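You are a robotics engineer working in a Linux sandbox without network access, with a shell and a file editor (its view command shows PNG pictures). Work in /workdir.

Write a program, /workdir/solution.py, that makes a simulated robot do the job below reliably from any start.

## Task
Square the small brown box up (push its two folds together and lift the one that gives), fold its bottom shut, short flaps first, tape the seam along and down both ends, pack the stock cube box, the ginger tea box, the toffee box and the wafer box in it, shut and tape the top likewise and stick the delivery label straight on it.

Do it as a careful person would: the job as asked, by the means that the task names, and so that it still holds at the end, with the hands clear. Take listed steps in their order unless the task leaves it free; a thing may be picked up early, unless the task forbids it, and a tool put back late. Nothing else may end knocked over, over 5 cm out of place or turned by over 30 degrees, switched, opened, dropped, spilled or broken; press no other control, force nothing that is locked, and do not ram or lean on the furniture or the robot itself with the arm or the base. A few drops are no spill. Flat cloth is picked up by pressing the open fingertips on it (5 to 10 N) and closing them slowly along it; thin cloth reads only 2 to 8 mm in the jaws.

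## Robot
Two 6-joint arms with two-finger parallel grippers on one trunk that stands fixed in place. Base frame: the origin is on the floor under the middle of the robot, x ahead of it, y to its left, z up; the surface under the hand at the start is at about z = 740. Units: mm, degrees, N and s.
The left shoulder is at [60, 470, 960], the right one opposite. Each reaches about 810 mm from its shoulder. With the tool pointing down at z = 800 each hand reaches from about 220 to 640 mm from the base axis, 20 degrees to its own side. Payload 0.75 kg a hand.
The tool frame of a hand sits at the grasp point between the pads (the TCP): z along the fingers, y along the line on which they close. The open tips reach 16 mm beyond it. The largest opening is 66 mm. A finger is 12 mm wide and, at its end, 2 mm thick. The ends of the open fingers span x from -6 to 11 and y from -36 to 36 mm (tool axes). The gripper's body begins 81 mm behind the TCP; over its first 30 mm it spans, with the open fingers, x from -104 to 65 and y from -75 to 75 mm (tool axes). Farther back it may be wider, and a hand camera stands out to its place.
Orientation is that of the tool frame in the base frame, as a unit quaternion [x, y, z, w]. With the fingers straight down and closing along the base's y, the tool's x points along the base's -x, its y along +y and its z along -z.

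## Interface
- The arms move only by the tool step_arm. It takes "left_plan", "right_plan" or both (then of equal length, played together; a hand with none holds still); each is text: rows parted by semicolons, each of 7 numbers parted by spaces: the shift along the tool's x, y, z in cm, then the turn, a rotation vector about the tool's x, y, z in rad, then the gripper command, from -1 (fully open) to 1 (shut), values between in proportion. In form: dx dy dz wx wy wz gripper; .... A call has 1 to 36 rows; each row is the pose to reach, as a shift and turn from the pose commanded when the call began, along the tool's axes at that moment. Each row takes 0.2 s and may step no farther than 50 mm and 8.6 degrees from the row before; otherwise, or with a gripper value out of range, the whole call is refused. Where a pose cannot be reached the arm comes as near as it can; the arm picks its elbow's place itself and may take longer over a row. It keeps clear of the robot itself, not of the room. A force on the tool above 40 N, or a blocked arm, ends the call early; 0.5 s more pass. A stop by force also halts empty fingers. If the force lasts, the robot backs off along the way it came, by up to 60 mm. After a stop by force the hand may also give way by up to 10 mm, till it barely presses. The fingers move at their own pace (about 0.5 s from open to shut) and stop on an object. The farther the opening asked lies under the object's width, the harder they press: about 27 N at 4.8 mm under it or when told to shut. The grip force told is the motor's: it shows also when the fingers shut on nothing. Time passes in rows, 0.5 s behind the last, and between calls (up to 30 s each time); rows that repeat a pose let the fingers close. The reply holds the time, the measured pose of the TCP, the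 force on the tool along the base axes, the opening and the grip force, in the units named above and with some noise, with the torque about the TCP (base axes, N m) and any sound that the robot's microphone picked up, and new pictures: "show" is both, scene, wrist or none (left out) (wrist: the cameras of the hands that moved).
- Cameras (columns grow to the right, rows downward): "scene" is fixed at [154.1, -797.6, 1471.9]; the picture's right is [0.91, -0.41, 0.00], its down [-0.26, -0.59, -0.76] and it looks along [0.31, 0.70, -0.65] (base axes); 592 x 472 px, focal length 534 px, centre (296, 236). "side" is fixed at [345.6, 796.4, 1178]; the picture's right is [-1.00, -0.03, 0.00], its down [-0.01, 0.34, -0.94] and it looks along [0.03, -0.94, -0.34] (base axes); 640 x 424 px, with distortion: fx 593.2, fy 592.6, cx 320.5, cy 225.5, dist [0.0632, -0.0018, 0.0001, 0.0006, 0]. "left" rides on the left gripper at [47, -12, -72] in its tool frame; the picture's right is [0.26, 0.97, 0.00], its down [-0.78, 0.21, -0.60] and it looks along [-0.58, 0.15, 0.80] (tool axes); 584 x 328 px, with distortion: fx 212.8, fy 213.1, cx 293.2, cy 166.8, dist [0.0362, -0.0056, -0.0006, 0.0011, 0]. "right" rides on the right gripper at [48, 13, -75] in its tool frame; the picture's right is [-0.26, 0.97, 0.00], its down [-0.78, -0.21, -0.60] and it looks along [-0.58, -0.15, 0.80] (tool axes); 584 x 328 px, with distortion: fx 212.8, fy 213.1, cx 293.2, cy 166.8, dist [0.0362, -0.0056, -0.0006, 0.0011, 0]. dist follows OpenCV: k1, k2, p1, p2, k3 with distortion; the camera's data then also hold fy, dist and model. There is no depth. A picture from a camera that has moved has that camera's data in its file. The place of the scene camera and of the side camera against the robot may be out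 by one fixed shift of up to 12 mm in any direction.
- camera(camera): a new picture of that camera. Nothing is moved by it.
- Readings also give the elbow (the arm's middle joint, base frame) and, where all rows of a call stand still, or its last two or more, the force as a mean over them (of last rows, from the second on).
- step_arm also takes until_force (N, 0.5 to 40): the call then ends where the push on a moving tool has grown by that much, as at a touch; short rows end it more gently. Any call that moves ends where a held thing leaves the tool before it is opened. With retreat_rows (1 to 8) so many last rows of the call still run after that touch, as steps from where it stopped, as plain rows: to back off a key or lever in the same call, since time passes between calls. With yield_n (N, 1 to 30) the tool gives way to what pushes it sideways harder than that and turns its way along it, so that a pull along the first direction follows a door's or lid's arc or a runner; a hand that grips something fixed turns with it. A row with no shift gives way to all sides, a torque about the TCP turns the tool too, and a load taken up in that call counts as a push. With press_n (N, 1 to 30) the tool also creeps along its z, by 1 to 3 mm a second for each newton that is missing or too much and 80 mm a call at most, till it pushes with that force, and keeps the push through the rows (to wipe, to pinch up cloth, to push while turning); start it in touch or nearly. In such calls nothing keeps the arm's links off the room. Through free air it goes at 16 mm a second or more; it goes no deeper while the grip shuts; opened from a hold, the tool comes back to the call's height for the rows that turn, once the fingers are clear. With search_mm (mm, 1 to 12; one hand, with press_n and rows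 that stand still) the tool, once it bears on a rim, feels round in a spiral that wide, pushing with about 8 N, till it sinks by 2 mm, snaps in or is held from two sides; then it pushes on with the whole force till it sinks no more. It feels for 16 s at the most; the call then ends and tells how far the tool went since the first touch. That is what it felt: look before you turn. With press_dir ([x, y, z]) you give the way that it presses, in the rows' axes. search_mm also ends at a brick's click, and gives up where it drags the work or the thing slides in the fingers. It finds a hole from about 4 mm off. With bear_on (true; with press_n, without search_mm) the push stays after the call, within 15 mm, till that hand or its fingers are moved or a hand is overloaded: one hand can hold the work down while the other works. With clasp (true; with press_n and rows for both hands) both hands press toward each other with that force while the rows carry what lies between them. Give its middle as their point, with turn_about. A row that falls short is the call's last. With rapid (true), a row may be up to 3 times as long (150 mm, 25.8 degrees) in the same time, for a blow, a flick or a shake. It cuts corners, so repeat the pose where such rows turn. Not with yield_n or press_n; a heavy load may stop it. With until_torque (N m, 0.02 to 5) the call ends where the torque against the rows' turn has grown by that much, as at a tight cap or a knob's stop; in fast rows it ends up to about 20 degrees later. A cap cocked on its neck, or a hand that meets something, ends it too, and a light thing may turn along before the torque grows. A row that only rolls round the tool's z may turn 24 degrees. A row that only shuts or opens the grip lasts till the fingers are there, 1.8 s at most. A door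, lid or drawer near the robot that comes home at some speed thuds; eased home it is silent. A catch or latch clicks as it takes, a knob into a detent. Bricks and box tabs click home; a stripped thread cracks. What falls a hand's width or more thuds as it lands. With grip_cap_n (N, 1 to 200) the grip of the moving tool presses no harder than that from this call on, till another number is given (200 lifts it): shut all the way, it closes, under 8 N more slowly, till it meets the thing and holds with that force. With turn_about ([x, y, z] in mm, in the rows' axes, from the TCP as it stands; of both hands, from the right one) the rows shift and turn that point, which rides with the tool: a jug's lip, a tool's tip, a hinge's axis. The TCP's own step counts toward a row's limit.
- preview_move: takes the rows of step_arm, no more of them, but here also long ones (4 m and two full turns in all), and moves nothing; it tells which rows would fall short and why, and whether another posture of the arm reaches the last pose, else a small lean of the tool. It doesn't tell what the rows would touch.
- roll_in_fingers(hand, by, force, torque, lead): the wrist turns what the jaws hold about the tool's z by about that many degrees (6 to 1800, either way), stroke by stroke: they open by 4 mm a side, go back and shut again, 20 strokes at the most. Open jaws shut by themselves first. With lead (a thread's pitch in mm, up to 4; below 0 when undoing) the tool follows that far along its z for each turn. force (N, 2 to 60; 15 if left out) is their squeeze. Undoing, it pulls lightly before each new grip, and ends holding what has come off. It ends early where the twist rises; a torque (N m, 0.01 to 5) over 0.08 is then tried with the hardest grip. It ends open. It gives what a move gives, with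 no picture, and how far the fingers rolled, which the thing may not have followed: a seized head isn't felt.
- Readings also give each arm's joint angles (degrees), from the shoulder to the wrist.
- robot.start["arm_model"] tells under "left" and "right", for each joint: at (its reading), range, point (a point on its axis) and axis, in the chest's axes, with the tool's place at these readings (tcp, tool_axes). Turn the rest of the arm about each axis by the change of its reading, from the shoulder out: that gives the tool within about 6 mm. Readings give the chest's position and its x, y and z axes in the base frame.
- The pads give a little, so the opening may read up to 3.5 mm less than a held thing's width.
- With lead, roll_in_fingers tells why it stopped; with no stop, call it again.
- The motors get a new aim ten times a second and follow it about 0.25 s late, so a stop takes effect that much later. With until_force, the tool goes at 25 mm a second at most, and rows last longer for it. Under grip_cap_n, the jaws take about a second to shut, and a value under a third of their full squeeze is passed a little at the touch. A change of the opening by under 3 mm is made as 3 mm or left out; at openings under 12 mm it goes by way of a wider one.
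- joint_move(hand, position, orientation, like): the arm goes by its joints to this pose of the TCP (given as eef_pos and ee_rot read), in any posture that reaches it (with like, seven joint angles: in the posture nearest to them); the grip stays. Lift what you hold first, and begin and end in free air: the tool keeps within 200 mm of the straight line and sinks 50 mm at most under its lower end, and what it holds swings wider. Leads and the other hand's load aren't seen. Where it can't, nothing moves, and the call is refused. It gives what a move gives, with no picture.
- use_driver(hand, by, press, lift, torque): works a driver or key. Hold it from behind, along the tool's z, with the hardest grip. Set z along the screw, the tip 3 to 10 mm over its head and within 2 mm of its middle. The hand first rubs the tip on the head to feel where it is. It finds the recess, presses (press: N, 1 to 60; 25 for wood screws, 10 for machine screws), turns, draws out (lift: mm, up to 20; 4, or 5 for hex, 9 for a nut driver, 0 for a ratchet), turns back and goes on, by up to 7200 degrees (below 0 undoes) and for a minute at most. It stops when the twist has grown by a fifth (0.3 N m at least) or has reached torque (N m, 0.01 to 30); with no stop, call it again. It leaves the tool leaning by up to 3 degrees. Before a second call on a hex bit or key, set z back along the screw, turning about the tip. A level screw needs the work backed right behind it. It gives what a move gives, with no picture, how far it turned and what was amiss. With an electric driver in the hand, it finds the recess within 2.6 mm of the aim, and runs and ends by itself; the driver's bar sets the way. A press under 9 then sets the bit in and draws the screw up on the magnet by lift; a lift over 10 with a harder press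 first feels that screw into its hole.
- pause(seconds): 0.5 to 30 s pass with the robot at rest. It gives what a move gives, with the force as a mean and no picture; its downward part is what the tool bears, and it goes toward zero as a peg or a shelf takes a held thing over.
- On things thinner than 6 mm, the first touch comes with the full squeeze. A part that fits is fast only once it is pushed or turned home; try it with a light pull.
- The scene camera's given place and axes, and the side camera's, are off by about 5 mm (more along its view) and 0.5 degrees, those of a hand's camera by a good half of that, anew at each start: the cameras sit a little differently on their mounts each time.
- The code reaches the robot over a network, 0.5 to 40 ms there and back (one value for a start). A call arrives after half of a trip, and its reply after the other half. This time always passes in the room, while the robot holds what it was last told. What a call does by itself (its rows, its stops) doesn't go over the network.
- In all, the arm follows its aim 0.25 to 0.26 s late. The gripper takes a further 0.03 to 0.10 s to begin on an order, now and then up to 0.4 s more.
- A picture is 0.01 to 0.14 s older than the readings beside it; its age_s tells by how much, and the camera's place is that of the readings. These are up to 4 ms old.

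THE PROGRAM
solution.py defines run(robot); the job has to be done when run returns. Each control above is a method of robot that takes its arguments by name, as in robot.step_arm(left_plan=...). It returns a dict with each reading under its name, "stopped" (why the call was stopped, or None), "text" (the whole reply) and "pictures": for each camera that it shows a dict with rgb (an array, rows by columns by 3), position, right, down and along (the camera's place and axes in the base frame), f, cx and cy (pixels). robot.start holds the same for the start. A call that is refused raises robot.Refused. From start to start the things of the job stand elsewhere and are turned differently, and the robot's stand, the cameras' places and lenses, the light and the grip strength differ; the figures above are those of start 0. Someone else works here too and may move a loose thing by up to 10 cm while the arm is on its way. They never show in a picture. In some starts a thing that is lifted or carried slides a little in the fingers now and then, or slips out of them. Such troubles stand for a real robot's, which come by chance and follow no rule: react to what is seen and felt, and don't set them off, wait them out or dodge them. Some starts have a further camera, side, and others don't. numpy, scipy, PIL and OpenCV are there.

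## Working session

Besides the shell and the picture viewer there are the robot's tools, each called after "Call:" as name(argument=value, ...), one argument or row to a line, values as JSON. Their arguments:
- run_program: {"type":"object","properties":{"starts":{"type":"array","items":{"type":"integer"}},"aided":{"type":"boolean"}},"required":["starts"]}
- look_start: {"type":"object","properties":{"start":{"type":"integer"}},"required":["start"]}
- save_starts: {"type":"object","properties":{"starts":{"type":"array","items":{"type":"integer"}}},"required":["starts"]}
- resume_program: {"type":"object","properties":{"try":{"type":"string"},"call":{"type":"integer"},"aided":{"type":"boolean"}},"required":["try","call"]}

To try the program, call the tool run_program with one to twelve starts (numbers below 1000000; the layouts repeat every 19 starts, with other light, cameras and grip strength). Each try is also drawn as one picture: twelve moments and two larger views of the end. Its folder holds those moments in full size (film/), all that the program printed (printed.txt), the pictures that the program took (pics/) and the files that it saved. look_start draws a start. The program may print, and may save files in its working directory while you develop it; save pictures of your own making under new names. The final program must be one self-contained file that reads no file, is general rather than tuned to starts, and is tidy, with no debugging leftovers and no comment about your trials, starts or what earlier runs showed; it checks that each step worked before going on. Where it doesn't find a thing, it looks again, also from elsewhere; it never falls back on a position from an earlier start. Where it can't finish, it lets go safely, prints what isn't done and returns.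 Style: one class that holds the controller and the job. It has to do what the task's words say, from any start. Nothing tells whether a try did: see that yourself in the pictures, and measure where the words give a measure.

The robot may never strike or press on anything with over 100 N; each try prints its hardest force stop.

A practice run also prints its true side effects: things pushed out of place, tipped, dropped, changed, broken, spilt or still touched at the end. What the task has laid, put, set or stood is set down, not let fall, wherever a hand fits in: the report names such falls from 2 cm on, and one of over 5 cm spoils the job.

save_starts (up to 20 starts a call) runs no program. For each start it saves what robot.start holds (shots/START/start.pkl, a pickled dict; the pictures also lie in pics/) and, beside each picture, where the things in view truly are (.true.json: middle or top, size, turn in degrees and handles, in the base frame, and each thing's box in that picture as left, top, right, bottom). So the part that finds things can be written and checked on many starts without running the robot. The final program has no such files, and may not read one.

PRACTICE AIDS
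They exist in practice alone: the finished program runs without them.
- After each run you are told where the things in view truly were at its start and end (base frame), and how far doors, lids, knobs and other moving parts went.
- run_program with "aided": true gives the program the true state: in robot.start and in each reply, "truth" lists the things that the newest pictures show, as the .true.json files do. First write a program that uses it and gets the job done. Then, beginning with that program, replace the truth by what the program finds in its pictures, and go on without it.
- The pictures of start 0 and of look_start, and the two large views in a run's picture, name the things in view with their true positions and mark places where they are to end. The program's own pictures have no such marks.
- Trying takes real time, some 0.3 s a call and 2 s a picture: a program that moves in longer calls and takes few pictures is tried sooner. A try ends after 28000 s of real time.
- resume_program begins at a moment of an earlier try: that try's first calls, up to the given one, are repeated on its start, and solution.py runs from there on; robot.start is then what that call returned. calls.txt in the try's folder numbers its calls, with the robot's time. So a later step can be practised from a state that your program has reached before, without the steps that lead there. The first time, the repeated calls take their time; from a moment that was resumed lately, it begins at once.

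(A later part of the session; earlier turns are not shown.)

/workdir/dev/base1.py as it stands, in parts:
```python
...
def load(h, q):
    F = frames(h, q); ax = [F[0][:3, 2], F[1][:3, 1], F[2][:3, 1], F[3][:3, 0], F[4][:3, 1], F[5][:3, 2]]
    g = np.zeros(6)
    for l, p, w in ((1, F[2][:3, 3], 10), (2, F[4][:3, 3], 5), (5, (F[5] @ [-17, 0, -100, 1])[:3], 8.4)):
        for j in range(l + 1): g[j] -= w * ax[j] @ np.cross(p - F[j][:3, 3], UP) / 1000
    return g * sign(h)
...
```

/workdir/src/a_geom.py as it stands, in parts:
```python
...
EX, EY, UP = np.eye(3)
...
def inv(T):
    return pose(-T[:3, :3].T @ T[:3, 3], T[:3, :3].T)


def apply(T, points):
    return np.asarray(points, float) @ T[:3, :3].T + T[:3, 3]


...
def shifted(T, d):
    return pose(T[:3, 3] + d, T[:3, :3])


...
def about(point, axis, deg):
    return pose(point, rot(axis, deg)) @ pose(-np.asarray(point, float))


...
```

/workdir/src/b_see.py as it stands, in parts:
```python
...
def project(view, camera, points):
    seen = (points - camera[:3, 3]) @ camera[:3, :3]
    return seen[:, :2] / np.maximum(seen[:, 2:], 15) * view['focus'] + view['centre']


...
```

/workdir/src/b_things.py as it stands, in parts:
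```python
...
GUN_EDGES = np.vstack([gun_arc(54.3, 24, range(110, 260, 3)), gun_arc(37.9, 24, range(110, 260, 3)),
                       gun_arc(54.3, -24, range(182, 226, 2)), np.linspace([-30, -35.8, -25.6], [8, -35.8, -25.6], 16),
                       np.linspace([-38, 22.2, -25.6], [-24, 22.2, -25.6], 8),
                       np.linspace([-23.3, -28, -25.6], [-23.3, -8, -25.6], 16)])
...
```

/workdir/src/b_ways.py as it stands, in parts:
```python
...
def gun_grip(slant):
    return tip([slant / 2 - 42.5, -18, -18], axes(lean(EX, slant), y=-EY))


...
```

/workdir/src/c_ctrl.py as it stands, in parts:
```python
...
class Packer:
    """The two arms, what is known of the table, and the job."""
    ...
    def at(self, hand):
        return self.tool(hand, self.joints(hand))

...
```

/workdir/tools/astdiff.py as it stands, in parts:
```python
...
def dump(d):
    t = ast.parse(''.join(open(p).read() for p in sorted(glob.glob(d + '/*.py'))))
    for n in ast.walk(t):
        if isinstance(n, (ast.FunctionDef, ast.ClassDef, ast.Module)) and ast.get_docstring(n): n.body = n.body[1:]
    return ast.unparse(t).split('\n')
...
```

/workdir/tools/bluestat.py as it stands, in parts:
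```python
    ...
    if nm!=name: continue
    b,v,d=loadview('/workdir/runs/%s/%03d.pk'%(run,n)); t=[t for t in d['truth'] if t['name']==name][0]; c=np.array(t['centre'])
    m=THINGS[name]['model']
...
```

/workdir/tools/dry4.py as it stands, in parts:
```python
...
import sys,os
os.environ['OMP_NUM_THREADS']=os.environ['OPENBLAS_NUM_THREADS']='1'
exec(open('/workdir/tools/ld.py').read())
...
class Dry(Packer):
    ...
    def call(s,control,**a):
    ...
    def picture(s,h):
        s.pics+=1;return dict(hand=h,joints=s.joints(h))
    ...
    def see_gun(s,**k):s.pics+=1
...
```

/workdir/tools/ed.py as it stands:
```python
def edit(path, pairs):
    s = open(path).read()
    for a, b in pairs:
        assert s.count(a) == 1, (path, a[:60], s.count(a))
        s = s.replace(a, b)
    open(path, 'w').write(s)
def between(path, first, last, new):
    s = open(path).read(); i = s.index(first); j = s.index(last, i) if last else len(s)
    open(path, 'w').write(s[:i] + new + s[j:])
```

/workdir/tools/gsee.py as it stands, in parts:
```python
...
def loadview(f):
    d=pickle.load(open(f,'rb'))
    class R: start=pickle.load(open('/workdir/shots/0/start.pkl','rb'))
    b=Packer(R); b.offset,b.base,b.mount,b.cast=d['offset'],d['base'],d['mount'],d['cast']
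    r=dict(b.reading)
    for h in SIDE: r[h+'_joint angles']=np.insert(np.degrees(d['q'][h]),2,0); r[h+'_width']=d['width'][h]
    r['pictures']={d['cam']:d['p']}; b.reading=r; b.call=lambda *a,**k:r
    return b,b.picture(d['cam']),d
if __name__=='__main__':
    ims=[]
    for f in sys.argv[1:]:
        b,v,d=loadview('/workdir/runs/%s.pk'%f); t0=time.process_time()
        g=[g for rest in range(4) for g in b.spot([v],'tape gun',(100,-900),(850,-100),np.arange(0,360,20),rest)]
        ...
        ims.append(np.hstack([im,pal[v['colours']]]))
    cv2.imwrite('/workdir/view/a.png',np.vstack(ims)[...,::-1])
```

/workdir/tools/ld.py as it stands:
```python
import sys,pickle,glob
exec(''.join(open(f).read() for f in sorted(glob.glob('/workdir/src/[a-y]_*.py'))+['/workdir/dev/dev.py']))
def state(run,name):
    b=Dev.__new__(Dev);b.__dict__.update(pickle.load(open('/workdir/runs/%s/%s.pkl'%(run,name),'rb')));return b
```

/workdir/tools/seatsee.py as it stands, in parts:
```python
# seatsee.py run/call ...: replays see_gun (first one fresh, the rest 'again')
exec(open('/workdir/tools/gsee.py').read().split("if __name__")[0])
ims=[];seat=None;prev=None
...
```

```bash
cd /workdir && grep -m2 "roll_on" runs/113_start7/log.txt; sed -i 's|(\\d+) (\\S+/roll):\\d+ |(\\d+) (\\S+/roll)(?:/move)?:\\d+ |' tools/nearend.py; python3 tools/nearend.py '09[157]*' '10[127]*' '11[123]*' > /tmp/ne.txt; wc -l /tmp/ne.txt; awk '{print $3,$4}' /tmp/ne.txt | sort | uniq -c; awk '$4!=1 || $NF!="TTT"' /tmp/ne.txt | cut -c1-200
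```

```text
180 seal/tape/roll_on/roll/move:2169 t=504 | R [592 -276 953] e[7 -11 1] F[12 -5 -6] w22.4 | | phi 145 t91 roller [130 -7 8] fk [125 6 16] box [4 -9 0]
181 seal/tape/roll_on/roll/move:2169 t=506 | R [600 -279 967] e[4 -6 -1] F[3 -2 -7] w23.1 | | phi 152 t91 roller [131 -5 44] fk [123 6 60] box [4 -9 0]
152 /tmp/ne.txt
     64 TOP 1
      3 TOP 2
      4 TOP 4
      3 bot 0
     66 bot 1
      5 bot 2
      7 bot 4
091_114 166 bot 1  35/46(0.0)r 5/16(0.0)r C-5 C-1s | TF !the tape has gaps
091_118 227 bot 0  |  !a move is out of reach
091_118 631 TOP 1  34/47(0.8)r 11/25(0.8)rr C2s |  !a move was stopped in ro
091_96 137 bot 1  35/45(0.0)r 3/13(0.0)rr C-7 C-2s | F !the tape has gaps
095_222 174 bot 4  64/67(-0.2) 65/43(1.2) 64/54(0.1) 63/56(0.0) 63/46(0.8) 65/53(0.1) 65/56(0.0) 63/44(0.8) C64 C65 C64 |  !the tape was not cut
095_223 409 TOP 1  34/43(0.3)r 9/19(0.3)r C-3rss | TF !the tape has gaps
095_225 469 TOP 4  40/43(0.0)r 7/11(0.0) 38/43(0.0) 37/43(0.0) 6/12(0.0)r 36/43(0.0) 32/42(0.3)r 5/15(0.3)r C-4rss | TTT
097_222 173 bot 4  63/64(0.1) 62/40(1.8) 47/49(0.1) 40/48(0.1) 8/14(0.1) 38/46(0.1)s 40/47(0.1) 7/14(0.3) C10 C11 C12 |  !the tape was not cut
097_228 433 TOP 1  40/44(0.0)r 8/12(0.0)r C-3rss | TF !the tape has gaps
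097_229 415 TOP 2  26/47(1.0)r 11/33(1.2) 44/62(0.7)r 28/58(1.9)r 12/43(2.5)r C1s | TTT
097_234 184 bot 0  |  !the roller has caught on
101_241 509 TOP 1  45/49(0.1)r 11/17(0.1)r C2s | F !the tape has gaps
101_245 180 bot 2  26/47(1.2)r 15/36(1.2) 40/63(1.2) 40/66(1.2)r 11/36(1.5)r C-2 C2s | TTT
102_248 223 bot 4  4/56(3.5) 11/65(3.8) 43/99(3.8) 66/110(2.8) 63/71(0.0)s 81/90(0.0) -1/46(3.1) 2/58(3.7) C4 C3 |  !the tape was not cut
102_249 479 TOP 1  35/48(0.5)r 12/24(0.5)r C1s |  !a move was stopped in ro
102_253 203 bot 0  |  !a move is out of reach
102_253 563 TOP 1  44/51(0.1)r 15/20(0.1)r C2rs |  !a move was stopped in ro
107_256 150 bot 2  25/49(1.5)r 12/37(1.9) 40/65(1.9) 63/75(0.7)r 64/41(1.9)rs C65rr C65r C65r |  !the tape was not cut
107_258 434 TOP 1  32/43(0.3)r 3/15(0.3)r C-1rss |  !a move was stopped in ro
107_259 151 bot 2  26/49(1.7)r 13/41(2.0) 41/67(2.0) 47/77(2.2)r 13/47(2.2)r C1 C2s | TTT
107_260 213 bot 2  58/57(0.0)r 61/39(2.0) 37/46(0.6) 46/54(0.6)r 15/24(0.6)r C1r C2s | TTT
107_260 475 TOP 1  47/47(0.0)r 14/15(0.0)r C5rs |  !a move was stopped in ro
111_267 136 bot 1  35/44(0.0)r 3/13(0.0)r C-7 C-2s |  !a move was stopped in ro
111_267 442 TOP 4  35/48(0.3) 12/22(0.3) 44/55(0.3) 38/51(0.3) 9/19(0.6) 40/52(0.6) 41/55(0.6) 11/25(0.6) C-3s | TTF !the tape has gaps
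111_268 229 bot 4  38/48(0.5) 10/22(0.5) 40/51(0.5) 38/51(0.5) 9/22(0.5) 39/51(0.5) 37/50(0.7) 7/24(0.9) C-1 C-1 C0s | TTF !the tape has gaps
111_268 315 bot 4  37/53(0.7) 12/25(0.7) 40/55(0.7) 39/55(0.7) 7/25(1.1) 34/53(1.1) 40/60(1.1) 10/32(1.3) C4 C5s | TTF !the tape has gaps
111_273 498 TOP 1  36/49(0.4)r 9/23(0.4)r C0rss |  !the right hand cannot ge
112_248 448 TOP 2  29/47(0.9)r 8/27(1.1) 39/62(1.2) 30/63(2.3)r 15/48(2.6)r C1rs | TTT
112_256 153 bot 4  13/43(1.6)r 4/38(1.6) 33/68(1.6) 27/69(2.3) 10/54(2.3) 37/79(2.3)s 38/80(2.3) 15/53(1.6) C13 C12 |  !the tape was not cut
112_256 467 TOP 1  23/46(1.5)r 18/47(1.5)s |  !an arm could not follow
112_259 151 bot 2  21/48(1.7)r 11/39(1.7) 42/69(1.7)r 40/69(1.7)r 11/39(1.7)r C-2 C0s | TTT
112_273 161 bot 1  39/48(0.0)r 7/18(0.0)r C-6 C-2s | TF !the tape has gaps
112_275 444 TOP 2  21/46(1.4) 10/33(1.4) 44/68(1.4) 28/65(2.8) 25/66(3.1) |  !an arm could not follow
112_275 522 TOP 1  25/47(1.2)r 9/30(1.2)r C0rss |  !a move was stopped in ro
113_102 168 bot 1  37/47(0.0)rs 8/19(0.0)r C-4 C0s | TF !the tape has gaps
113_256 472 TOP 4  21/46(1.6)r 17/46(1.6) 41/71(1.9) 32/75(3.5)rr 29/75(3.5) 51/99(3.5) 63/101(2.3)r 65/64(0.0)rs C63r C65r C64r |  !the tape was not cut
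113_27 222 bot 4  43/49(0.0) 10/18(0.0) 40/47(0.0) 41/48(0.0) 13/19(0.0) 41/47(0.0) 40/47(0.0) 10/18(0.0) C0 C0 C-1 |  !the tape was not cut
113_7 468 TOP 4  28/53(1.6)r 11/38(2.0) 43/71(2.0) 35/76(3.6)r 41/85(3.6) 54/98(3.6) 65/104(3.3)s 64/68(0.3) C65r C64 C65 |  !the tape was not cut
```

```bash
cd /workdir && awk '$4==1' /tmp/ne.txt | grep -E "^[^(]*\((0\.[6-9]|1\.)" | cut -c1-120; for r in 112_start256 112_start275; do grep -E "TAPED|TROUBLE" runs/$r/log.txt | cut -c1-70 | tr '\n' ';'; echo; done; for r in 113_start256 113_start7 112_start275 113_start275 112_start259 112_start248 101_start245 097_start229 113_start102 113_start268 113_start230 113_start249; do echo -n "$r "; grep -E "take_gun/take/jaws" runs/$r/log.txt | grep -oE " g[0-9]+" | tr '\n' ' '; echo; done
```

```text
091_102 436 TOP 1  35/48(0.6)r 10/25(0.5)r C-1rss | TTT
091_117 418 TOP 1  29/44(0.6)r 6/20(0.6)r C0rss | TTT
091_118 631 TOP 1  34/47(0.8)r 11/25(0.8)rr C2s |  !a move was stopped in ro
091_122 461 TOP 1  35/48(0.6)r 10/24(0.6)r C1s | TTT
091_123 236 bot 1  25/44(1.0)r 7/31(1.0)r C-5s | TTT
091_123 500 TOP 1  22/43(1.0)r 1/23(1.0)r C-4rss | TTT
091_132 419 TOP 1  32/48(0.6)r 9/25(0.6)r C1s | TTT
095_221 185 bot 1  34/45(0.6)r 13/24(0.6)r C-1r C1s | TTT
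095_221 438 TOP 1  35/44(0.6)r 9/21(0.6)r C-1s | TTT
097_229 139 bot 1  27/47(1.1)r 11/34(1.1)r C-3 C-1s | TTT
097_233 147 bot 1  30/45(0.8)r 11/28(0.8)r C-2 C0s | TTT
097_233 428 TOP 1  28/44(0.8)r 7/23(0.8)r C-2s | TTT
097_56 405 TOP 1  32/44(0.7)r 9/22(0.7)rr C0rss | TTT
101_245 451 TOP 1  31/46(0.9)r 9/25(0.9)r C-1s | TTT
102_248 311 bot 1  22/49(1.3)r 7/39(1.5)r C-3 C-1s | TTT
102_248 630 TOP 1  27/49(1.2)r 7/31(1.4)r C-2s | TTT
102_250 426 TOP 1  31/47(0.6)r 7/23(0.6)r C2rss | TTT
107_256 471 TOP 1  33/47(1.2)r 17/32(1.2)r C2rs | TTT
107_259 408 TOP 1  30/47(1.2)r 8/27(1.5)r C1s | TTT
111_268 732 TOP 1  32/46(1.1)r 15/30(1.1)r C1rs | TTT
111_275 153 bot 1  25/44(0.9)r 8/28(0.9)r C-6 C-2s | TTT
111_275 437 TOP 1  28/47(0.9)r 8/28(0.9)r C-1rss | TTT
112_248 139 bot 1  32/49(0.9)r 6/29(1.0)r C-5 C-2s | TTT
112_256 467 TOP 1  23/46(1.5)r 18/47(1.5)s |  !an arm could not follow
112_259 410 TOP 1  29/46(1.2)r 9/27(1.5)r C0s | TTT
112_275 153 bot 1  25/44(0.9)r 10/28(0.9)r C-5s | TTT
112_275 522 TOP 1  25/47(1.2)r 9/30(1.2)r C0rss |  !a move was stopped in ro
113_102 529 TOP 1  31/47(0.9)r 9/27(0.7)r C-1rss | TTT
113_256 152 bot 1  14/44(1.6)r 5/37(1.6)r C-5 C-3s | TTT
113_268 491 TOP 1  34/46(1.1)r 15/29(1.1)r C1rs | TTT
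113_275 151 bot 1  28/44(0.6)r 7/22(0.6)r C-4 C-2s | TTT
113_275 427 TOP 1  33/47(0.6)r 11/24(0.6)r C0rss | TTT
113_7 179 bot 1  25/53(1.6)r 11/41(1.6)r C-1s | TTT
TROUBLE 186 shut and tape its bottom RuntimeError('the tape was not cu;TAPED 1 True;TAPED 0 True;TAPED -1 True;TAPED 0 False;TROUBLE 266 pack 2 of the goods RuntimeError('a move was stopped in ro;TROUBLE 481 shut and tape the top RuntimeError('an arm could not follo;TAPED 1 True;TAPED 0 True;TAPED -1 True;
TAPED 1 True;TAPED 0 True;TAPED -1 True;TAPED 0 False;TROUBLE 285 pack 3 of the goods RuntimeError('a move was stopped in ro;TROUBLE 461 shut and tape the top RuntimeError('an arm could not follo;TAPED 1 True;TAPED 0 False;TROUBLE 540 shut and tape the top RuntimeError('a move was stopped in ;TAPED 1 True;TAPED 0 True;TAPED -1 True;
113_start256  g22  g21 
113_start7  g22  g22 
112_start275  g28  g28  g28 
113_start275  g28  g28 
112_start259  g20  g20 
112_start248  g20  g20 
101_start245  g23  g23 
097_start229  g21  g21 
113_start102  g33  g33  g33 
113_start268  g23  g23 
113_start230  g33  g33 
113_start249  g24  g24  g24 
```

```bash
cd /workdir && cat src/d_look.py; sed -n 15,60p src/b_see.py; sed -n 58,78p src/b_things.py; nproc
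```

```text
    # -------------------------------------------------------------- looking

    def viewpoints(self, hand, target, distance, slant, ignore=(), headings=(0, 360), below=-17, count=300):
        """Postures from which the hand's camera has a free sight of a point, so many degrees below its axis."""
        found, chance, solids = [], self.random.uniform, self.obstacles(ignore)
        theirs, sizes = self.balls(OTHER[hand], self.wanted[OTHER[hand]])
        for _ in range(count):
            along = lean(rot(UP, chance(*headings)) @ EX, chance(*slant))
            eye = target - chance(*distance) * along
            camera = pose(eye, rot(along, chance(0, 360)) @ axes(along, x=EX) @ rot(EX, below))
            postures = [q for q in self.postures(hand, camera @ inv(self.mount[hand]))
                        if self.ease(q[None]) > 10 and abs(q[4]) > .35]
            sight = np.linspace(eye, target - 70 * along, 12)
            if postures and (np.linalg.norm(sight[:, None] - theirs, axis=2) - sizes).min() > 30 \
                    and all(block_distance(sight, solid).min() > 15 for solid in solids):
                found += postures
        found = np.reshape(found, (-1, 6))
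        return found[(self.clearance(hand, found, opening=OPEN) > 35) & (found[:, 2] < 2.5)] if len(found) else found

    def picture(self, hand):
        """A view from a hand's camera: straightened, sorted by colour, with the arms marked as hiding it."""
        shot = self.call('camera', camera=hand)['pictures'][hand]
        view = dict(hand=hand, joints=self.joints(hand), focus=np.array([shot['f'], shot.get('fy', shot['f'])]),
                    centre=np.array([shot['cx'], shot['cy']]) - .5)
        lens = np.vstack([np.column_stack([np.diag(view['focus']), view['centre']]), UP])
        rgb = cv2.undistort(shot['rgb'], lens, np.array(shot.get('dist', [0] * 5), float)).astype(np.float32)
        colours = view['colours'] = classify(rgb, self.cast.setdefault(hand, colour_cast(rgb)), hand in self.dazzled)
        fingers = np.vstack([(FINGER + [0, self.reading[hand + '_width'] / 2, 0]) * [1, s, 1] for s in (1, -1)])
        fingers = outline(view, project(view, self.mount[hand], fingers), np.arange(len(fingers)).reshape(2, -1))[0]
        other, (height, width) = OTHER[hand], colours.shape
        centres, radii = self.balls(other, self.joints(other), held=np.zeros((0, 4)))
        centres = apply(inv(self.camera(view)), centres[0])
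        sight = rays(view, np.stack(np.meshgrid(np.arange(1.5, width, 4), np.arange(1.5, height, 4)), -1))
        beside = np.sqrt(np.abs((centres ** 2).sum(1) - np.maximum(sight @ centres.T, 0) ** 2)) - radii
        beside = cv2.resize(beside.min(-1), (width, height))
        plain = grown(~grown(~np.isin(colours, [COLOURS.index('grey'), COLOURS.index('dark')]) & (fingers == 0), 2), 3)
        vivid = np.isin(colours, [COLOURS.index(name) for name in ('yellow', 'green', 'red', 'blue')])
        hidden = ~vivid & ((fingers > 0) | (beside < -2)) | plain & (grown(fingers, 20) | (beside < 30))
        colours[hidden | grown(rgb.max(-1) == 0, 2)] = COLOURS.index('hidden')
        return dict(view, logs=np.log(cv2.GaussianBlur(rgb, (0, 0), 1) + 12),
                    layers=[*cv2.split(chroma(rgb, .4)), rgb[..., 1] / 500])

    def camera(self, view):
        return self.tool(view['hand'], view['joints']) @ self.mount[view['hand']]

    def shows(self, view, points, colours):
        """For each of some points, whether a view has one of these colours there."""
        pixels = project(view, self.camera(view), points).T[::-1]
        found = map_coordinates(view['colours'], pixels, order=0, cval=COLOURS.index('hidden'))
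        return np.isin(found, [COLOURS.index(colour) for colour in colours.split()])

    def drawn(self, views, model):
        """The pixels of a model's corners in each view, and for each look the rows of its shapes."""
        shapes = [shape for look in model for shape in model[look]]
        rows = iter(np.split(np.arange(sum(map(len, shapes))), np.cumsum([len(shape) for shape in shapes])))
        pixels = np.array([project(view, self.camera(view), np.vstack(shapes)) for view in views])
        return pixels, {look: [next(rows) for _ in model[look]] for look in model}

    def cover(self, views, model):
        """The sum of the evidence that a model covers."""
        pixels, groups = self.drawn(views, model)
        total = 0
        for (view, seen), look in itertools.product(zip(views, pixels), groups):
            mask = outline(view, seen, groups[look])[0]
            total += cv2.mean(evidence(view, look), mask)[0] * cv2.countNonZero(mask)
        return total

    def search(self, views, model, guesses, steps):
        """The parameters, climbed to from the best of some guesses, with which a model covers most evidence.

        Those from the fifth on are the angles of flaps, which may hardly show: they change only for a clear gain.
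        """
        def worth(x):
            return self.cover(views, model(x)) - np.minimum(40 * np.abs(x - guesses[0])[4:], 350).sum()
        results = []
        for score, x in sorted(((worth(x), x) for x in guesses), key=lambda r: -r[0])[:3]:
            for scale in (1, .5, .25, .12):
                before = None
                while before != score:
                    before = score
                    for step in np.vstack([np.diag(steps), -np.diag(steps)]) * scale:
                        trial = worth(x + step) if step.any() else score
                        if trial > score + 2:
                            score, x = trial, x + step
            results.append((score, np.array(x, float)))
        return max(results, key=lambda r: r[0])[1]

    def refine(self, views, model, x, spread, prior=None, widths=(10, 6, 3, 2)):
        """Fits a model's outline to the edges in the views.

        Gives its numbers, for each view how many edge points it hit and sought, and how unsure each number is.
        """
        prior = x if prior is None else prior
        for width in widths:
            pixels, groups = self.drawn(views, model(x))
            slopes = np.stack([self.drawn(views, model(x + d))[0] - pixels for d in .01 * np.eye(len(x))], -1) / .01
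            found = [(k, *edges(view, look, pixels[k], groups[look], width))
                     for k, view in enumerate(views) for look in groups]
            misses = np.concatenate([A @ pixels[k].ravel() - b for k, A, b, _ in found])
            J = np.vstack([A @ slopes[k].reshape(-1, len(x)) for k, A, _, _ in found])
            step, stiff = np.zeros(len(x)), (max(width / 3, 1) / np.array(spread, float)) ** 2
            for scale in (1, .5, .3, .25, .25):
                weighted = J.T / (1 + ((misses + J @ step) / (scale * width)) ** 2)
                step = -np.linalg.solve(weighted @ J + np.diag(stiff), weighted @ misses + stiff * (x - prior))
            x = x + step
        owners = np.concatenate([[k] * len(b) for k, _, b, _ in found]).astype(int)
        hits = np.bincount(owners, np.abs(misses + J @ step) < 1.5, len(views))
        sought = np.bincount([k for k, *_ in found], [sought for *_, sought in found])
        return x, hits, sought, np.sqrt(np.diag(np.linalg.inv(weighted @ J + np.diag(stiff))))

    def blobs(self, views, look, height, low, high):
        """Where patches of a look lie at some height, within these bounds of x and y."""
        found = []
        for view in views:
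            camera = self.camera(view)
            patches = cv2.erode((evidence(view, look) > 0).astype(np.uint8), None)
            _, _, stats, middles = cv2.connectedComponentsWithStats(patches)
            for sight in rays(view, middles[1:][stats[1:, 4] > 40]) @ camera[:3, :3].T:
                point = (camera[:3, 3] + sight * (height - camera[2, 3]) / min(sight[2], -.01))[:2]
                if (point > low).all() and (point < high).all():
                    found.append(point)
        return found

def colour_cast(rgb):
    """A camera's cast, told by the card in one of its pictures."""
    away = chroma(rgb).reshape(-1, 2) - SWATCHES[3, 1:]
    return .7 * np.median(np.vstack([away[np.linalg.norm(away, axis=1) < .14], np.zeros((300, 2), np.float32)]), 0)


def classify(rgb, cast, dazzled):
    """The colour of each pixel, as its place in COLOURS.

    In glare or shade, blue is only a little bluer than the table. To a dazzled camera, card and table are nearly white.
    """
    hues = chroma(rgb) - cast
    distances = ((hues[:, :, None] - SWATCHES[:, 1:]) ** 2).sum(-1)
    colours = SWATCHES[distances.argmin(-1), 0].astype(np.uint8)
    light = cv2.GaussianBlur(rgb[..., 1], (0, 0), .8)
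    table = np.median(np.append(light[(colours == 0) & (light > 70)], [130] * 500))
    blue = (chroma(rgb, 1.2) - cast) @ [-1, 1]
    bluer = blue - np.median(np.append(blue[colours == 0], [.21] * 500))
    colours[(colours == 0) & (bluer > np.clip(.28 * light / table, .09, .17))] = COLOURS.index('blue')
    colours[(colours < 2) & (light < .5 * table)] = COLOURS.index('dark')
    neutral = np.abs(hues - SWATCHES[1, 1:]).sum(-1) < .18
    colours[(colours < 2) & neutral & (light > min(1.3 * table, 220))] = COLOURS.index('white')
    if dazzled:
        pale = np.isin(colours, [COLOURS.index('grey'), COLOURS.index('white')]) & (light > 205)
        colours[pale] = np.where(hues[pale] @ [1, -1] > .08, COLOURS.index('card'), COLOURS.index('table'))
    return colours


def allow_for_shade(view, colour, cast):
    """Gives a colour to all pixels that have at least half its hue, however dark: so it looks inside the box."""
    card, own = (SWATCHES[SWATCHES[:, 0] == COLOURS.index(name)][0, 1:] + cast for name in ('card', colour))
    away = np.linalg.norm(np.dstack(view['layers'][:2]) - .9 * own - .1 * card, axis=2) / math.dist(own, card)
    view['colours'][(away < .38) & (view['colours'] != COLOURS.index('hidden'))] = COLOURS.index(colour)


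def evidence(view, look):
    """For each pixel 1, 0 or -1: it has a colour named in look before the slash, after it, or another."""
    if look not in view:
        own, doubtful = (np.isin(view['colours'], [COLOURS.index(name) for name in names.split()])
                         for names in (look + ' hidden').split('/'))
        size = 11 if look.startswith('white') else 5
        own = cv2.morphologyEx(own.astype(np.uint8), cv2.MORPH_CLOSE, np.ones((size, size)))
        if look != CARD:
            cv2.fillPoly(own, cv2.findContours(own, cv2.RETR_EXTERNAL, cv2.CHAIN_APPROX_SIMPLE)[0], 1)
        view[look] = np.where(own, 1, doubtful - 1).astype(np.float32)

def gun_arc(radius, z, angles=range(0, 360, 15)):
    return [ROLL + (radius * cos(a), radius * sin(a), z) for a in angles]


def gun_model(G, flipped=False):
    """Roll, core and handle, as far as the plate leaves them in sight."""
    edge, face = (22.2, -24) if flipped else (-99, 25)
    handle = [(x, -18 + s * y, t * z) for x in (-152.5, -23) for y, z in ((11, 11), (7, 16))
              for s in (1, -1) for t in (1, -1)]
    roll, core = (np.maximum(arc, [-99, edge, -99])
                  for arc in (gun_arc(54.3, -24) + gun_arc(54.3, 24), gun_arc(37.5, face)))
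    return {'tape red/card white': [apply(G, roll)], 'red/white': [apply(G, core), apply(G, handle)]}


# The edges of roll, core, plate and neck that show to the camera of a hand that holds the gun.
GUN_EDGES = np.vstack([gun_arc(54.3, 24, range(110, 260, 3)), gun_arc(37.9, 24, range(110, 260, 3)),
                       gun_arc(54.3, -24, range(182, 226, 2)), np.linspace([-30, -35.8, -25.6], [8, -35.8, -25.6], 16),
                       np.linspace([-38, 22.2, -25.6], [-24, 22.2, -25.6], 8),
                       np.linspace([-23.3, -28, -25.6], [-23.3, -8, -25.6], 16)])

2
```

```bash
cd /workdir && cat > tools/seatbench.py <<'E'
# seatbench.py out.pkl [variant.py]: replays every see_gun of the dev runs, compares the angle with the truth
import os;os.environ['OMP_NUM_THREADS']=os.environ['OPENBLAS_NUM_THREADS']='1'
exec(open('/workdir/tools/gsee.py').read().split("if __name__")[0]);cv2.setNumThreads(1)
def cases():
    out=[]
    for d in sorted(sum([glob.glob('/workdir/runs/%s'%g) for g in ('08[145]*','09[157]*','10[127]*','11[1-9]*')],[])):
        if not os.path.exists(d+'/log.txt'):continue
        L={int(m[1]):m[2] for m in re.finditer(r'^(\d+) (\S+) t=',open(d+'/log.txt').read(),re.M)}
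        for n in sorted(L):
            if 'tape/' in L[n] and '/roll' in L[n] and n-1 not in L and os.path.exists(d+'/%03d.pk'%(n-1)):
                f=d.split('/')[-1]+'/%03d'%(n-1)
                if 'take_gun' in L.get(n-2,''):out.append([f])
                elif out:out[-1].append(f)
    return out
def truth_of(b,d):
    t=[t for t in d['truth'] if t['name']==GUN]
    if not t:return None
    T=inv(b.at('right'));c=apply(T,t[0]['centre']);h=apply(T,np.ravel(t[0]['handles'])[:3])
    return c,h
def ang(c,h):return math.degrees(math.atan2((c-h)[2],(c-h)[0]))
def one(fs):
    out=[];seat=np.zeros(5)
    for k,f in enumerate(fs):
        b,v,d=loadview('/workdir/runs/%s.pk'%f);b.seat=seat;b.picture=lambda h:v;t0=time.process_time()
        b.see_gun(again=k>0);seat=b.seat;t=truth_of(b,d);G=inv(b.grip)
        if t is None:continue
        c,h=apply(G,[0,0,0]),apply(G,[-88,-18,0])
        out.append(dict(f=f,k=k,seat=seat,da=ang(*t)-ang(c,h),ta=ang(*t),dc=t[0]-c,cpu=time.process_time()-t0,w=d['width']['right'],q=getattr(b,'q',0)))
    return out
def report(R,show=True):
    da=np.array([r['da'] for r in R]);print(len(R),'median %.2f mad %.2f; >2: %d >3: %d >5: %d cpu %.2f'%(np.median(da),1.48*np.median(abs(da-np.median(da))),*[(abs(da-np.median(da))>a).sum() for a in (2,3,5)],np.mean([r['cpu'] for r in R])))
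    for k in range(3):
        S=[r for r in R if r['k']==k];a=np.array([[r['da'],*r['dc'],r['dc'][2]+2.3*r['da']] for r in S]);print(k,np.round(np.median(a,0),1),np.round(1.48*np.median(abs(a-np.median(a,0)),0),1))
    if show:
      for r in R:
        if abs(r['da']-np.median(da))>3:print(r['f'],r['k'],np.round(r['seat'],0),'true angle %.0f da %.1f'%(r['ta'],r['da']),fmt(r['dc']),r['w'],'q %.2f'%r['q'])
if __name__=='__main__':
    if len(sys.argv)>2:exec(open(sys.argv[2]).read())
    import multiprocessing as mp
    C=cases()[::int(os.environ.get('E',1))]
    with mp.Pool(2) as P:R=sum(P.map(one,C,4),[])
    pickle.dump(R,open(sys.argv[1],'wb'));report(R)
E
time python3 tools/seatbench.py /tmp/sb0.pkl
```

```text
Still running in the background as job /tmp/bash_jobs.1000/f3d66676e806 (pid 16031).
```

```bash
cat /tmp/bash_jobs.1000/f3d66676e806/std{out,err}
```

```text
641 median -0.32 mad 0.63; >2: 22 >3: 16 >5: 5 cpu 1.84
0 [-0.2  0.4  1.2 -4.6 -5.1] [0.5 3.9 3.4 5.9 5. ]
1 [-0.2  0.9  1.3 -4.9 -4.9] [0.6 3.5 4.1 4.7 5.1]
2 [-0.7  1.4  2.6 -1.9 -4.1] [0.7 3.2 3.  4.5 4.1]
084_start91/537 1 [-6.  2. -1. -0.  1.] true angle 21 da 3.6 [5 -1 -10] 22.0 q 0.00
107_start259/155 1 [-8.  3. -0. -5.  0.] true angle 23 da 4.0 [3 -5 -5] 21.8 q 0.00
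111_start267/458 2 [-10.   7.  -1.   1.   4.] true angle 18 da -3.6 [3 5 0] 21.8 q 0.00
111_start268/239 2 [-6.  3.  0. -1.  1.] true angle 13 da -4.5 [1 2 -11] 22.1 q 0.00
111_start268/325 2 [-7.  3.  0. -2.  2.] true angle 13 da -4.6 [1 3 -12] 22.3 q 0.00
111_start268/434 2 [-7.  1.  0. -1.  2.] true angle 13 da -5.0 [2 3 -11] 22.3 q 0.00
111_start268/742 2 [-7.  2.  0. -1.  1.] true angle 15 da -3.4 [1 2 -9] 21.8 q 0.00
112_start248/143 1 [-6. -1. -1. -0. -0.] true angle 20 da 3.0 [-0 3 6] 21.9 q 0.00
112_start256/157 1 [-7.  6. -2. -4. -0.] true angle 22 da 4.2 [7 4 -3] 22.0 q 0.00
112_start256/163 2 [-14.   9.  -3.   0.   1.] true angle 18 da -6.7 [3 6 -13] 22.0 q 0.00
112_start259/155 1 [-7.  5. -1. -6. -0.] true angle 23 da 5.5 [3 -5 -5] 22.1 q 0.00
112_start268/333 2 [-8.  4. -0. -1.  1.] true angle 13 da -5.1 [2 2 -8] 22.1 q 0.00
112_start275/448 1 [-8.  1. -1. -2.  1.] true angle 24 da 5.0 [12 3 -4] 21.8 q 0.00
113_start268/237 2 [-8.  3. -0. -2.  3.] true angle 14 da -5.5 [-0 2 -9] 22.1 q 0.00
113_start27/232 1 [-3. -5.  2. 10.  0.] true angle 9 da -4.6 [0 -7 1] 21.8 q 0.00
113_start27/238 2 [-2. -5.  1. 10.  1.] true angle 2 da -10.6 [6 3 2] 21.8 q 0.00

real	10m29.181s
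user	20m37.001s
sys	0m0.654s
```

```bash
cd /workdir && python3 - <<'E'
exec(open('tools/ed.py').read())
edit('tools/seatbench.py',[("    C=cases()[::int(os.environ.get('E',1))]\n","""    bad={r['f'] for r in pickle.load(open('/tmp/sb0.pkl','rb')) if abs(r['da']+.3)>2}
    C=[c for k,c in enumerate(cases()) if k%int(os.environ.get('E',1))==0 or bad&set(c)]
""")])
E
cp /tmp/sb0.pkl tools/sb0.pkl
cat > tools/seatshow.py <<'E'
# seatshow.py bench.pkl [variant.py] run/call...: draws the benchmark's fits
exec(open('/workdir/tools/gsee.py').read().split("if __name__")[0])
R={r['f']:r for r in pickle.load(open(sys.argv[1],'rb'))};ims=[];fs=sys.argv[2:]
if fs[0].endswith('.py'):exec(open(fs.pop(0)).read())
H=np.vstack([np.linspace([-30,y,z],[-120,y,z],30) for y,z in ((-29,11),(-7,11))])
for f in fs:
    b,v,d=loadview('/workdir/runs/%s.pk'%f);s=R[f]['seat']
    G=shifted(about([2, 0, 4], UP, s[4]) @ about([2, 0, 4], EY, s[0]), s[1:4]) @ inv(gun_grip(11))
    if len(s)>5:G=G@about([0,-18,0],EX,s[5])
    im=np.clip(np.exp(v['logs'])-12,0,255).astype(np.uint8)
    slopes = [cv2.Sobel(1000 * v['logs'], -1, *axis).astype(np.int16) for axis in ((1, 0), (0, 1))]
    im[cv2.Canny(*slopes, 110, 260, L2gradient=True)>0]=255
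    for P,c in ((GUN_EDGES,(0,255,0)),(H,(0,255,255))):
        for p in project(v,b.mount['right'],apply(G,P)): cv2.circle(im,tuple(int(round(a)) for a in p),1,c,-1)
    cv2.putText(im,'%s da %.1f'%(f,R[f]['da']),(5,320),0,.5,(255,255,0));ims.append(im)
while len(ims)%2: ims.append(0*ims[0])
cv2.imwrite('/workdir/view/a.png',np.vstack([np.hstack(ims[k:k+2]) for k in range(0,len(ims),2)])[...,::-1])
E
python3 tools/seatshow.py /tmp/sb0.pkl 112_start259/150 112_start259/155 112_start275/448 113_start268/237 113_start27/221 113_start102/172
```

```text
(no output)
```

View /workdir/view/a.png

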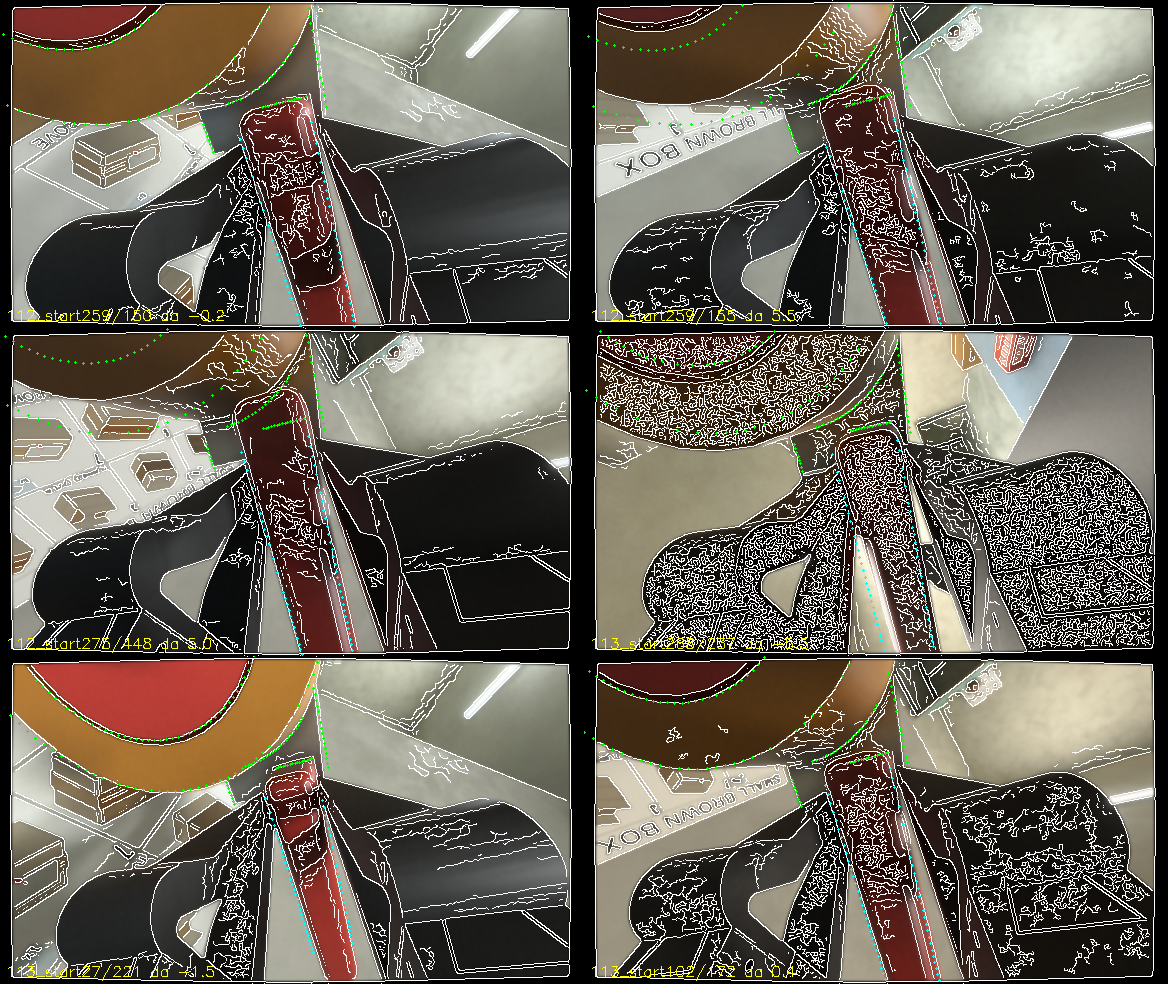

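```bash
cd /workdir && grep -n "^def project" -A8 src/*.py; grep -n "^def apply" -A3 src/a_geom.py; grep -n "^def about" -A4 src/a_geom.py; cat > /tmp/v1.py <<'E'
BL=float(os.environ.get('BL',1.5));LO=float(os.environ.get('LO',80));HI=float(os.environ.get('HI',180));HN=int(os.environ.get('HN',20));SL=float(os.environ.get('SL',10))
GUN_EDGES=np.vstack([GUN_EDGES,*[np.linspace([-32,y,11],[-72,y,11],HN) for y in (-28.7,-7.3)]])
def see_gun(self, again=False):
    def gun(s):
        return shifted(about([2, 0, 4], UP, s[4]) @ about([2, 0, 4], EY, s[0]), s[1:4]) @ inv(gun_grip(11))
    def matches(points, width):
        pixels = project(view, self.mount['right'], points.reshape(-1,3))
        misses = map_coordinates(to_edge, pixels.T[::-1], order=1, cval=1.3 * width)
        return np.exp(-(misses / width) ** 2).reshape(points.shape[:-1]).sum(-1)
    def misfit(s, width):
        slid = again * min((((s - self.seat) / [.8, 1, 2, 1, 9]) ** 2).sum(), SL)
        return slid + ((s / [20, 6, 2, 6, 1.5]) ** 2).sum() - matches(apply(gun(s), GUN_EDGES), width)
    view = self.picture('right')
    logs=cv2.GaussianBlur(view['logs'],(0,0),BL)
    slopes = [cv2.Sobel(1000 * logs, -1, *axis).astype(np.int16) for axis in ((1, 0), (0, 1))]
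    to_edge = cv2.distanceTransform(255 - cv2.Canny(*slopes, LO, HI, L2gradient=True), cv2.DIST_L2, 0)
    shifts=np.mgrid[-14:21:2,-2:3:2,-10:17:2].reshape(3,-1).T
    fits=[np.r_[a,shifts[matches(apply(gun([a,0,0,0,1]),GUN_EDGES[::2])+shifts[:,None],5).argmax()],1] for a in range(-42,31,2)]
    for width, count in ((5, 8), (3, 5), (1.7, 3)):
        fits = sorted(fits, key=partial(misfit, width=width))[:count] + [self.seat]
        fits = [minimize(misfit, s, width, options=dict(eps=.03, maxiter=25)).x for s in fits]
    self.seat = min(fits, key=partial(misfit, width=1.7))
    self.q=-misfit(self.seat,1.7)/len(GUN_EDGES)
    self.grip = inv(gun(self.seat * [1, 1, 1, 1, 0]))
Packer.see_gun=see_gun
E
time E=8 python3 tools/seatbench.py /tmp/sb1.pkl /tmp/v1.py
```

```text
src/b_see.py:64:def project(view, camera, points):
src/b_see.py-65-    seen = (points - camera[:3, 3]) @ camera[:3, :3]
src/b_see.py-66-    return seen[:, :2] / np.maximum(seen[:, 2:], 15) * view['focus'] + view['centre']
src/b_see.py-67-
src/b_see.py-68-
src/b_see.py-69-def rays(view, pixels):
src/b_see.py-70-    """Directions of pixels in the camera's frame."""
src/b_see.py-71-    return unit(np.concatenate([(pixels - view['centre']) / view['focus'], np.ones_like(pixels[..., :1])], -1))
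src/b_see.py-72-
60:def apply(T, points):
61-    return np.asarray(points, float) @ T[:3, :3].T + T[:3, 3]
62-
63-
79:def about(point, axis, deg):
80-    return pose(point, rot(axis, deg)) @ pose(-np.asarray(point, float))
81-
82-
83-def between(A, B, share):
129 median -0.27 mad 0.67; >2: 12 >3: 11 >5: 6 cpu 1.23
0 [-0.3  0.1  2.3 -5.  -5.5] [0.5 3.6 3.2 5.7 5.1]
1 [ 0.   1.2  2.6 -5.9 -4.8] [0.4 3.2 3.7 4.9 5.4]
2 [-0.9  1.5  3.  -3.  -5.2] [1.2 3.8 2.9 5.2 5.4]
084_start87/487 2 [ 17. -14.  -3.  -1.   1.] true angle 17 da 23.5 [21 10 12] 21.7 q 0.45
102_start248/233 2 [ 21. -16.  -2.  -6.   2.] true angle 16 da 25.8 [31 11 31] 22.4 q 0.44
111_start268/325 2 [-27.  -9.   2.   1.   1.] true angle 13 da -24.5 [18 1 -28] 22.3 q 0.55
111_start268/434 2 [-5.  1.  2. -2.  1.] true angle 13 da -3.5 [2 1 -9] 22.3 q 0.54
112_start248/143 1 [-6.  0. -1. -1. -1.] true angle 20 da 3.4 [-1 3 6] 21.9 q 0.45
112_start256/163 2 [-12.  10.  -1.  -3.   1.] true angle 18 da -4.8 [1 4 -9] 22.0 q 0.40
112_start259/155 1 [-8.  8. -2. -2. -0.] true angle 23 da 3.7 [-0 -4 -10] 22.1 q 0.51
112_start268/333 2 [-42. -13.  -2.   3.   1.] true angle 13 da -39.5 [30 4 -33] 22.1 q 0.50
112_start275/448 1 [ 4. -3. -3.  2.  2.] true angle 24 da 17.0 [15 4 1] 21.8 q 0.42
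113_start268/237 2 [-8.  4.  1. -1. -0.] true angle 14 da -5.1 [-1 1 -9] 22.1 q 0.52
113_start27/238 2 [-6. -7. -0.  9.  1.] true angle 2 da -15.0 [8 4 -0] 21.8 q 0.50
real	1m32.804s
user	2m51.024s
sys	0m0.203s
```

```bash
cd /workdir && sed -i "s/slopes = \[cv2.Sobel(1000 \* v\['logs'\]/slopes = [cv2.Sobel(1000 * cv2.GaussianBlur(v['logs'],(0,0),1.5)/; s/110, 260/80, 180/; s/im=np.clip(np.exp(v\['logs'\])-12,0,255)/im=np.clip((v['logs']-2.5)*85,0,255)/" tools/seatshow.py; python3 tools/seatshow.py /tmp/sb1.pkl 084_start87/487 102_start248/233 111_start268/325 112_start248/143 112_start256/163 112_start259/155 112_start275/448 113_start27/238
```

```text
(no output)
```

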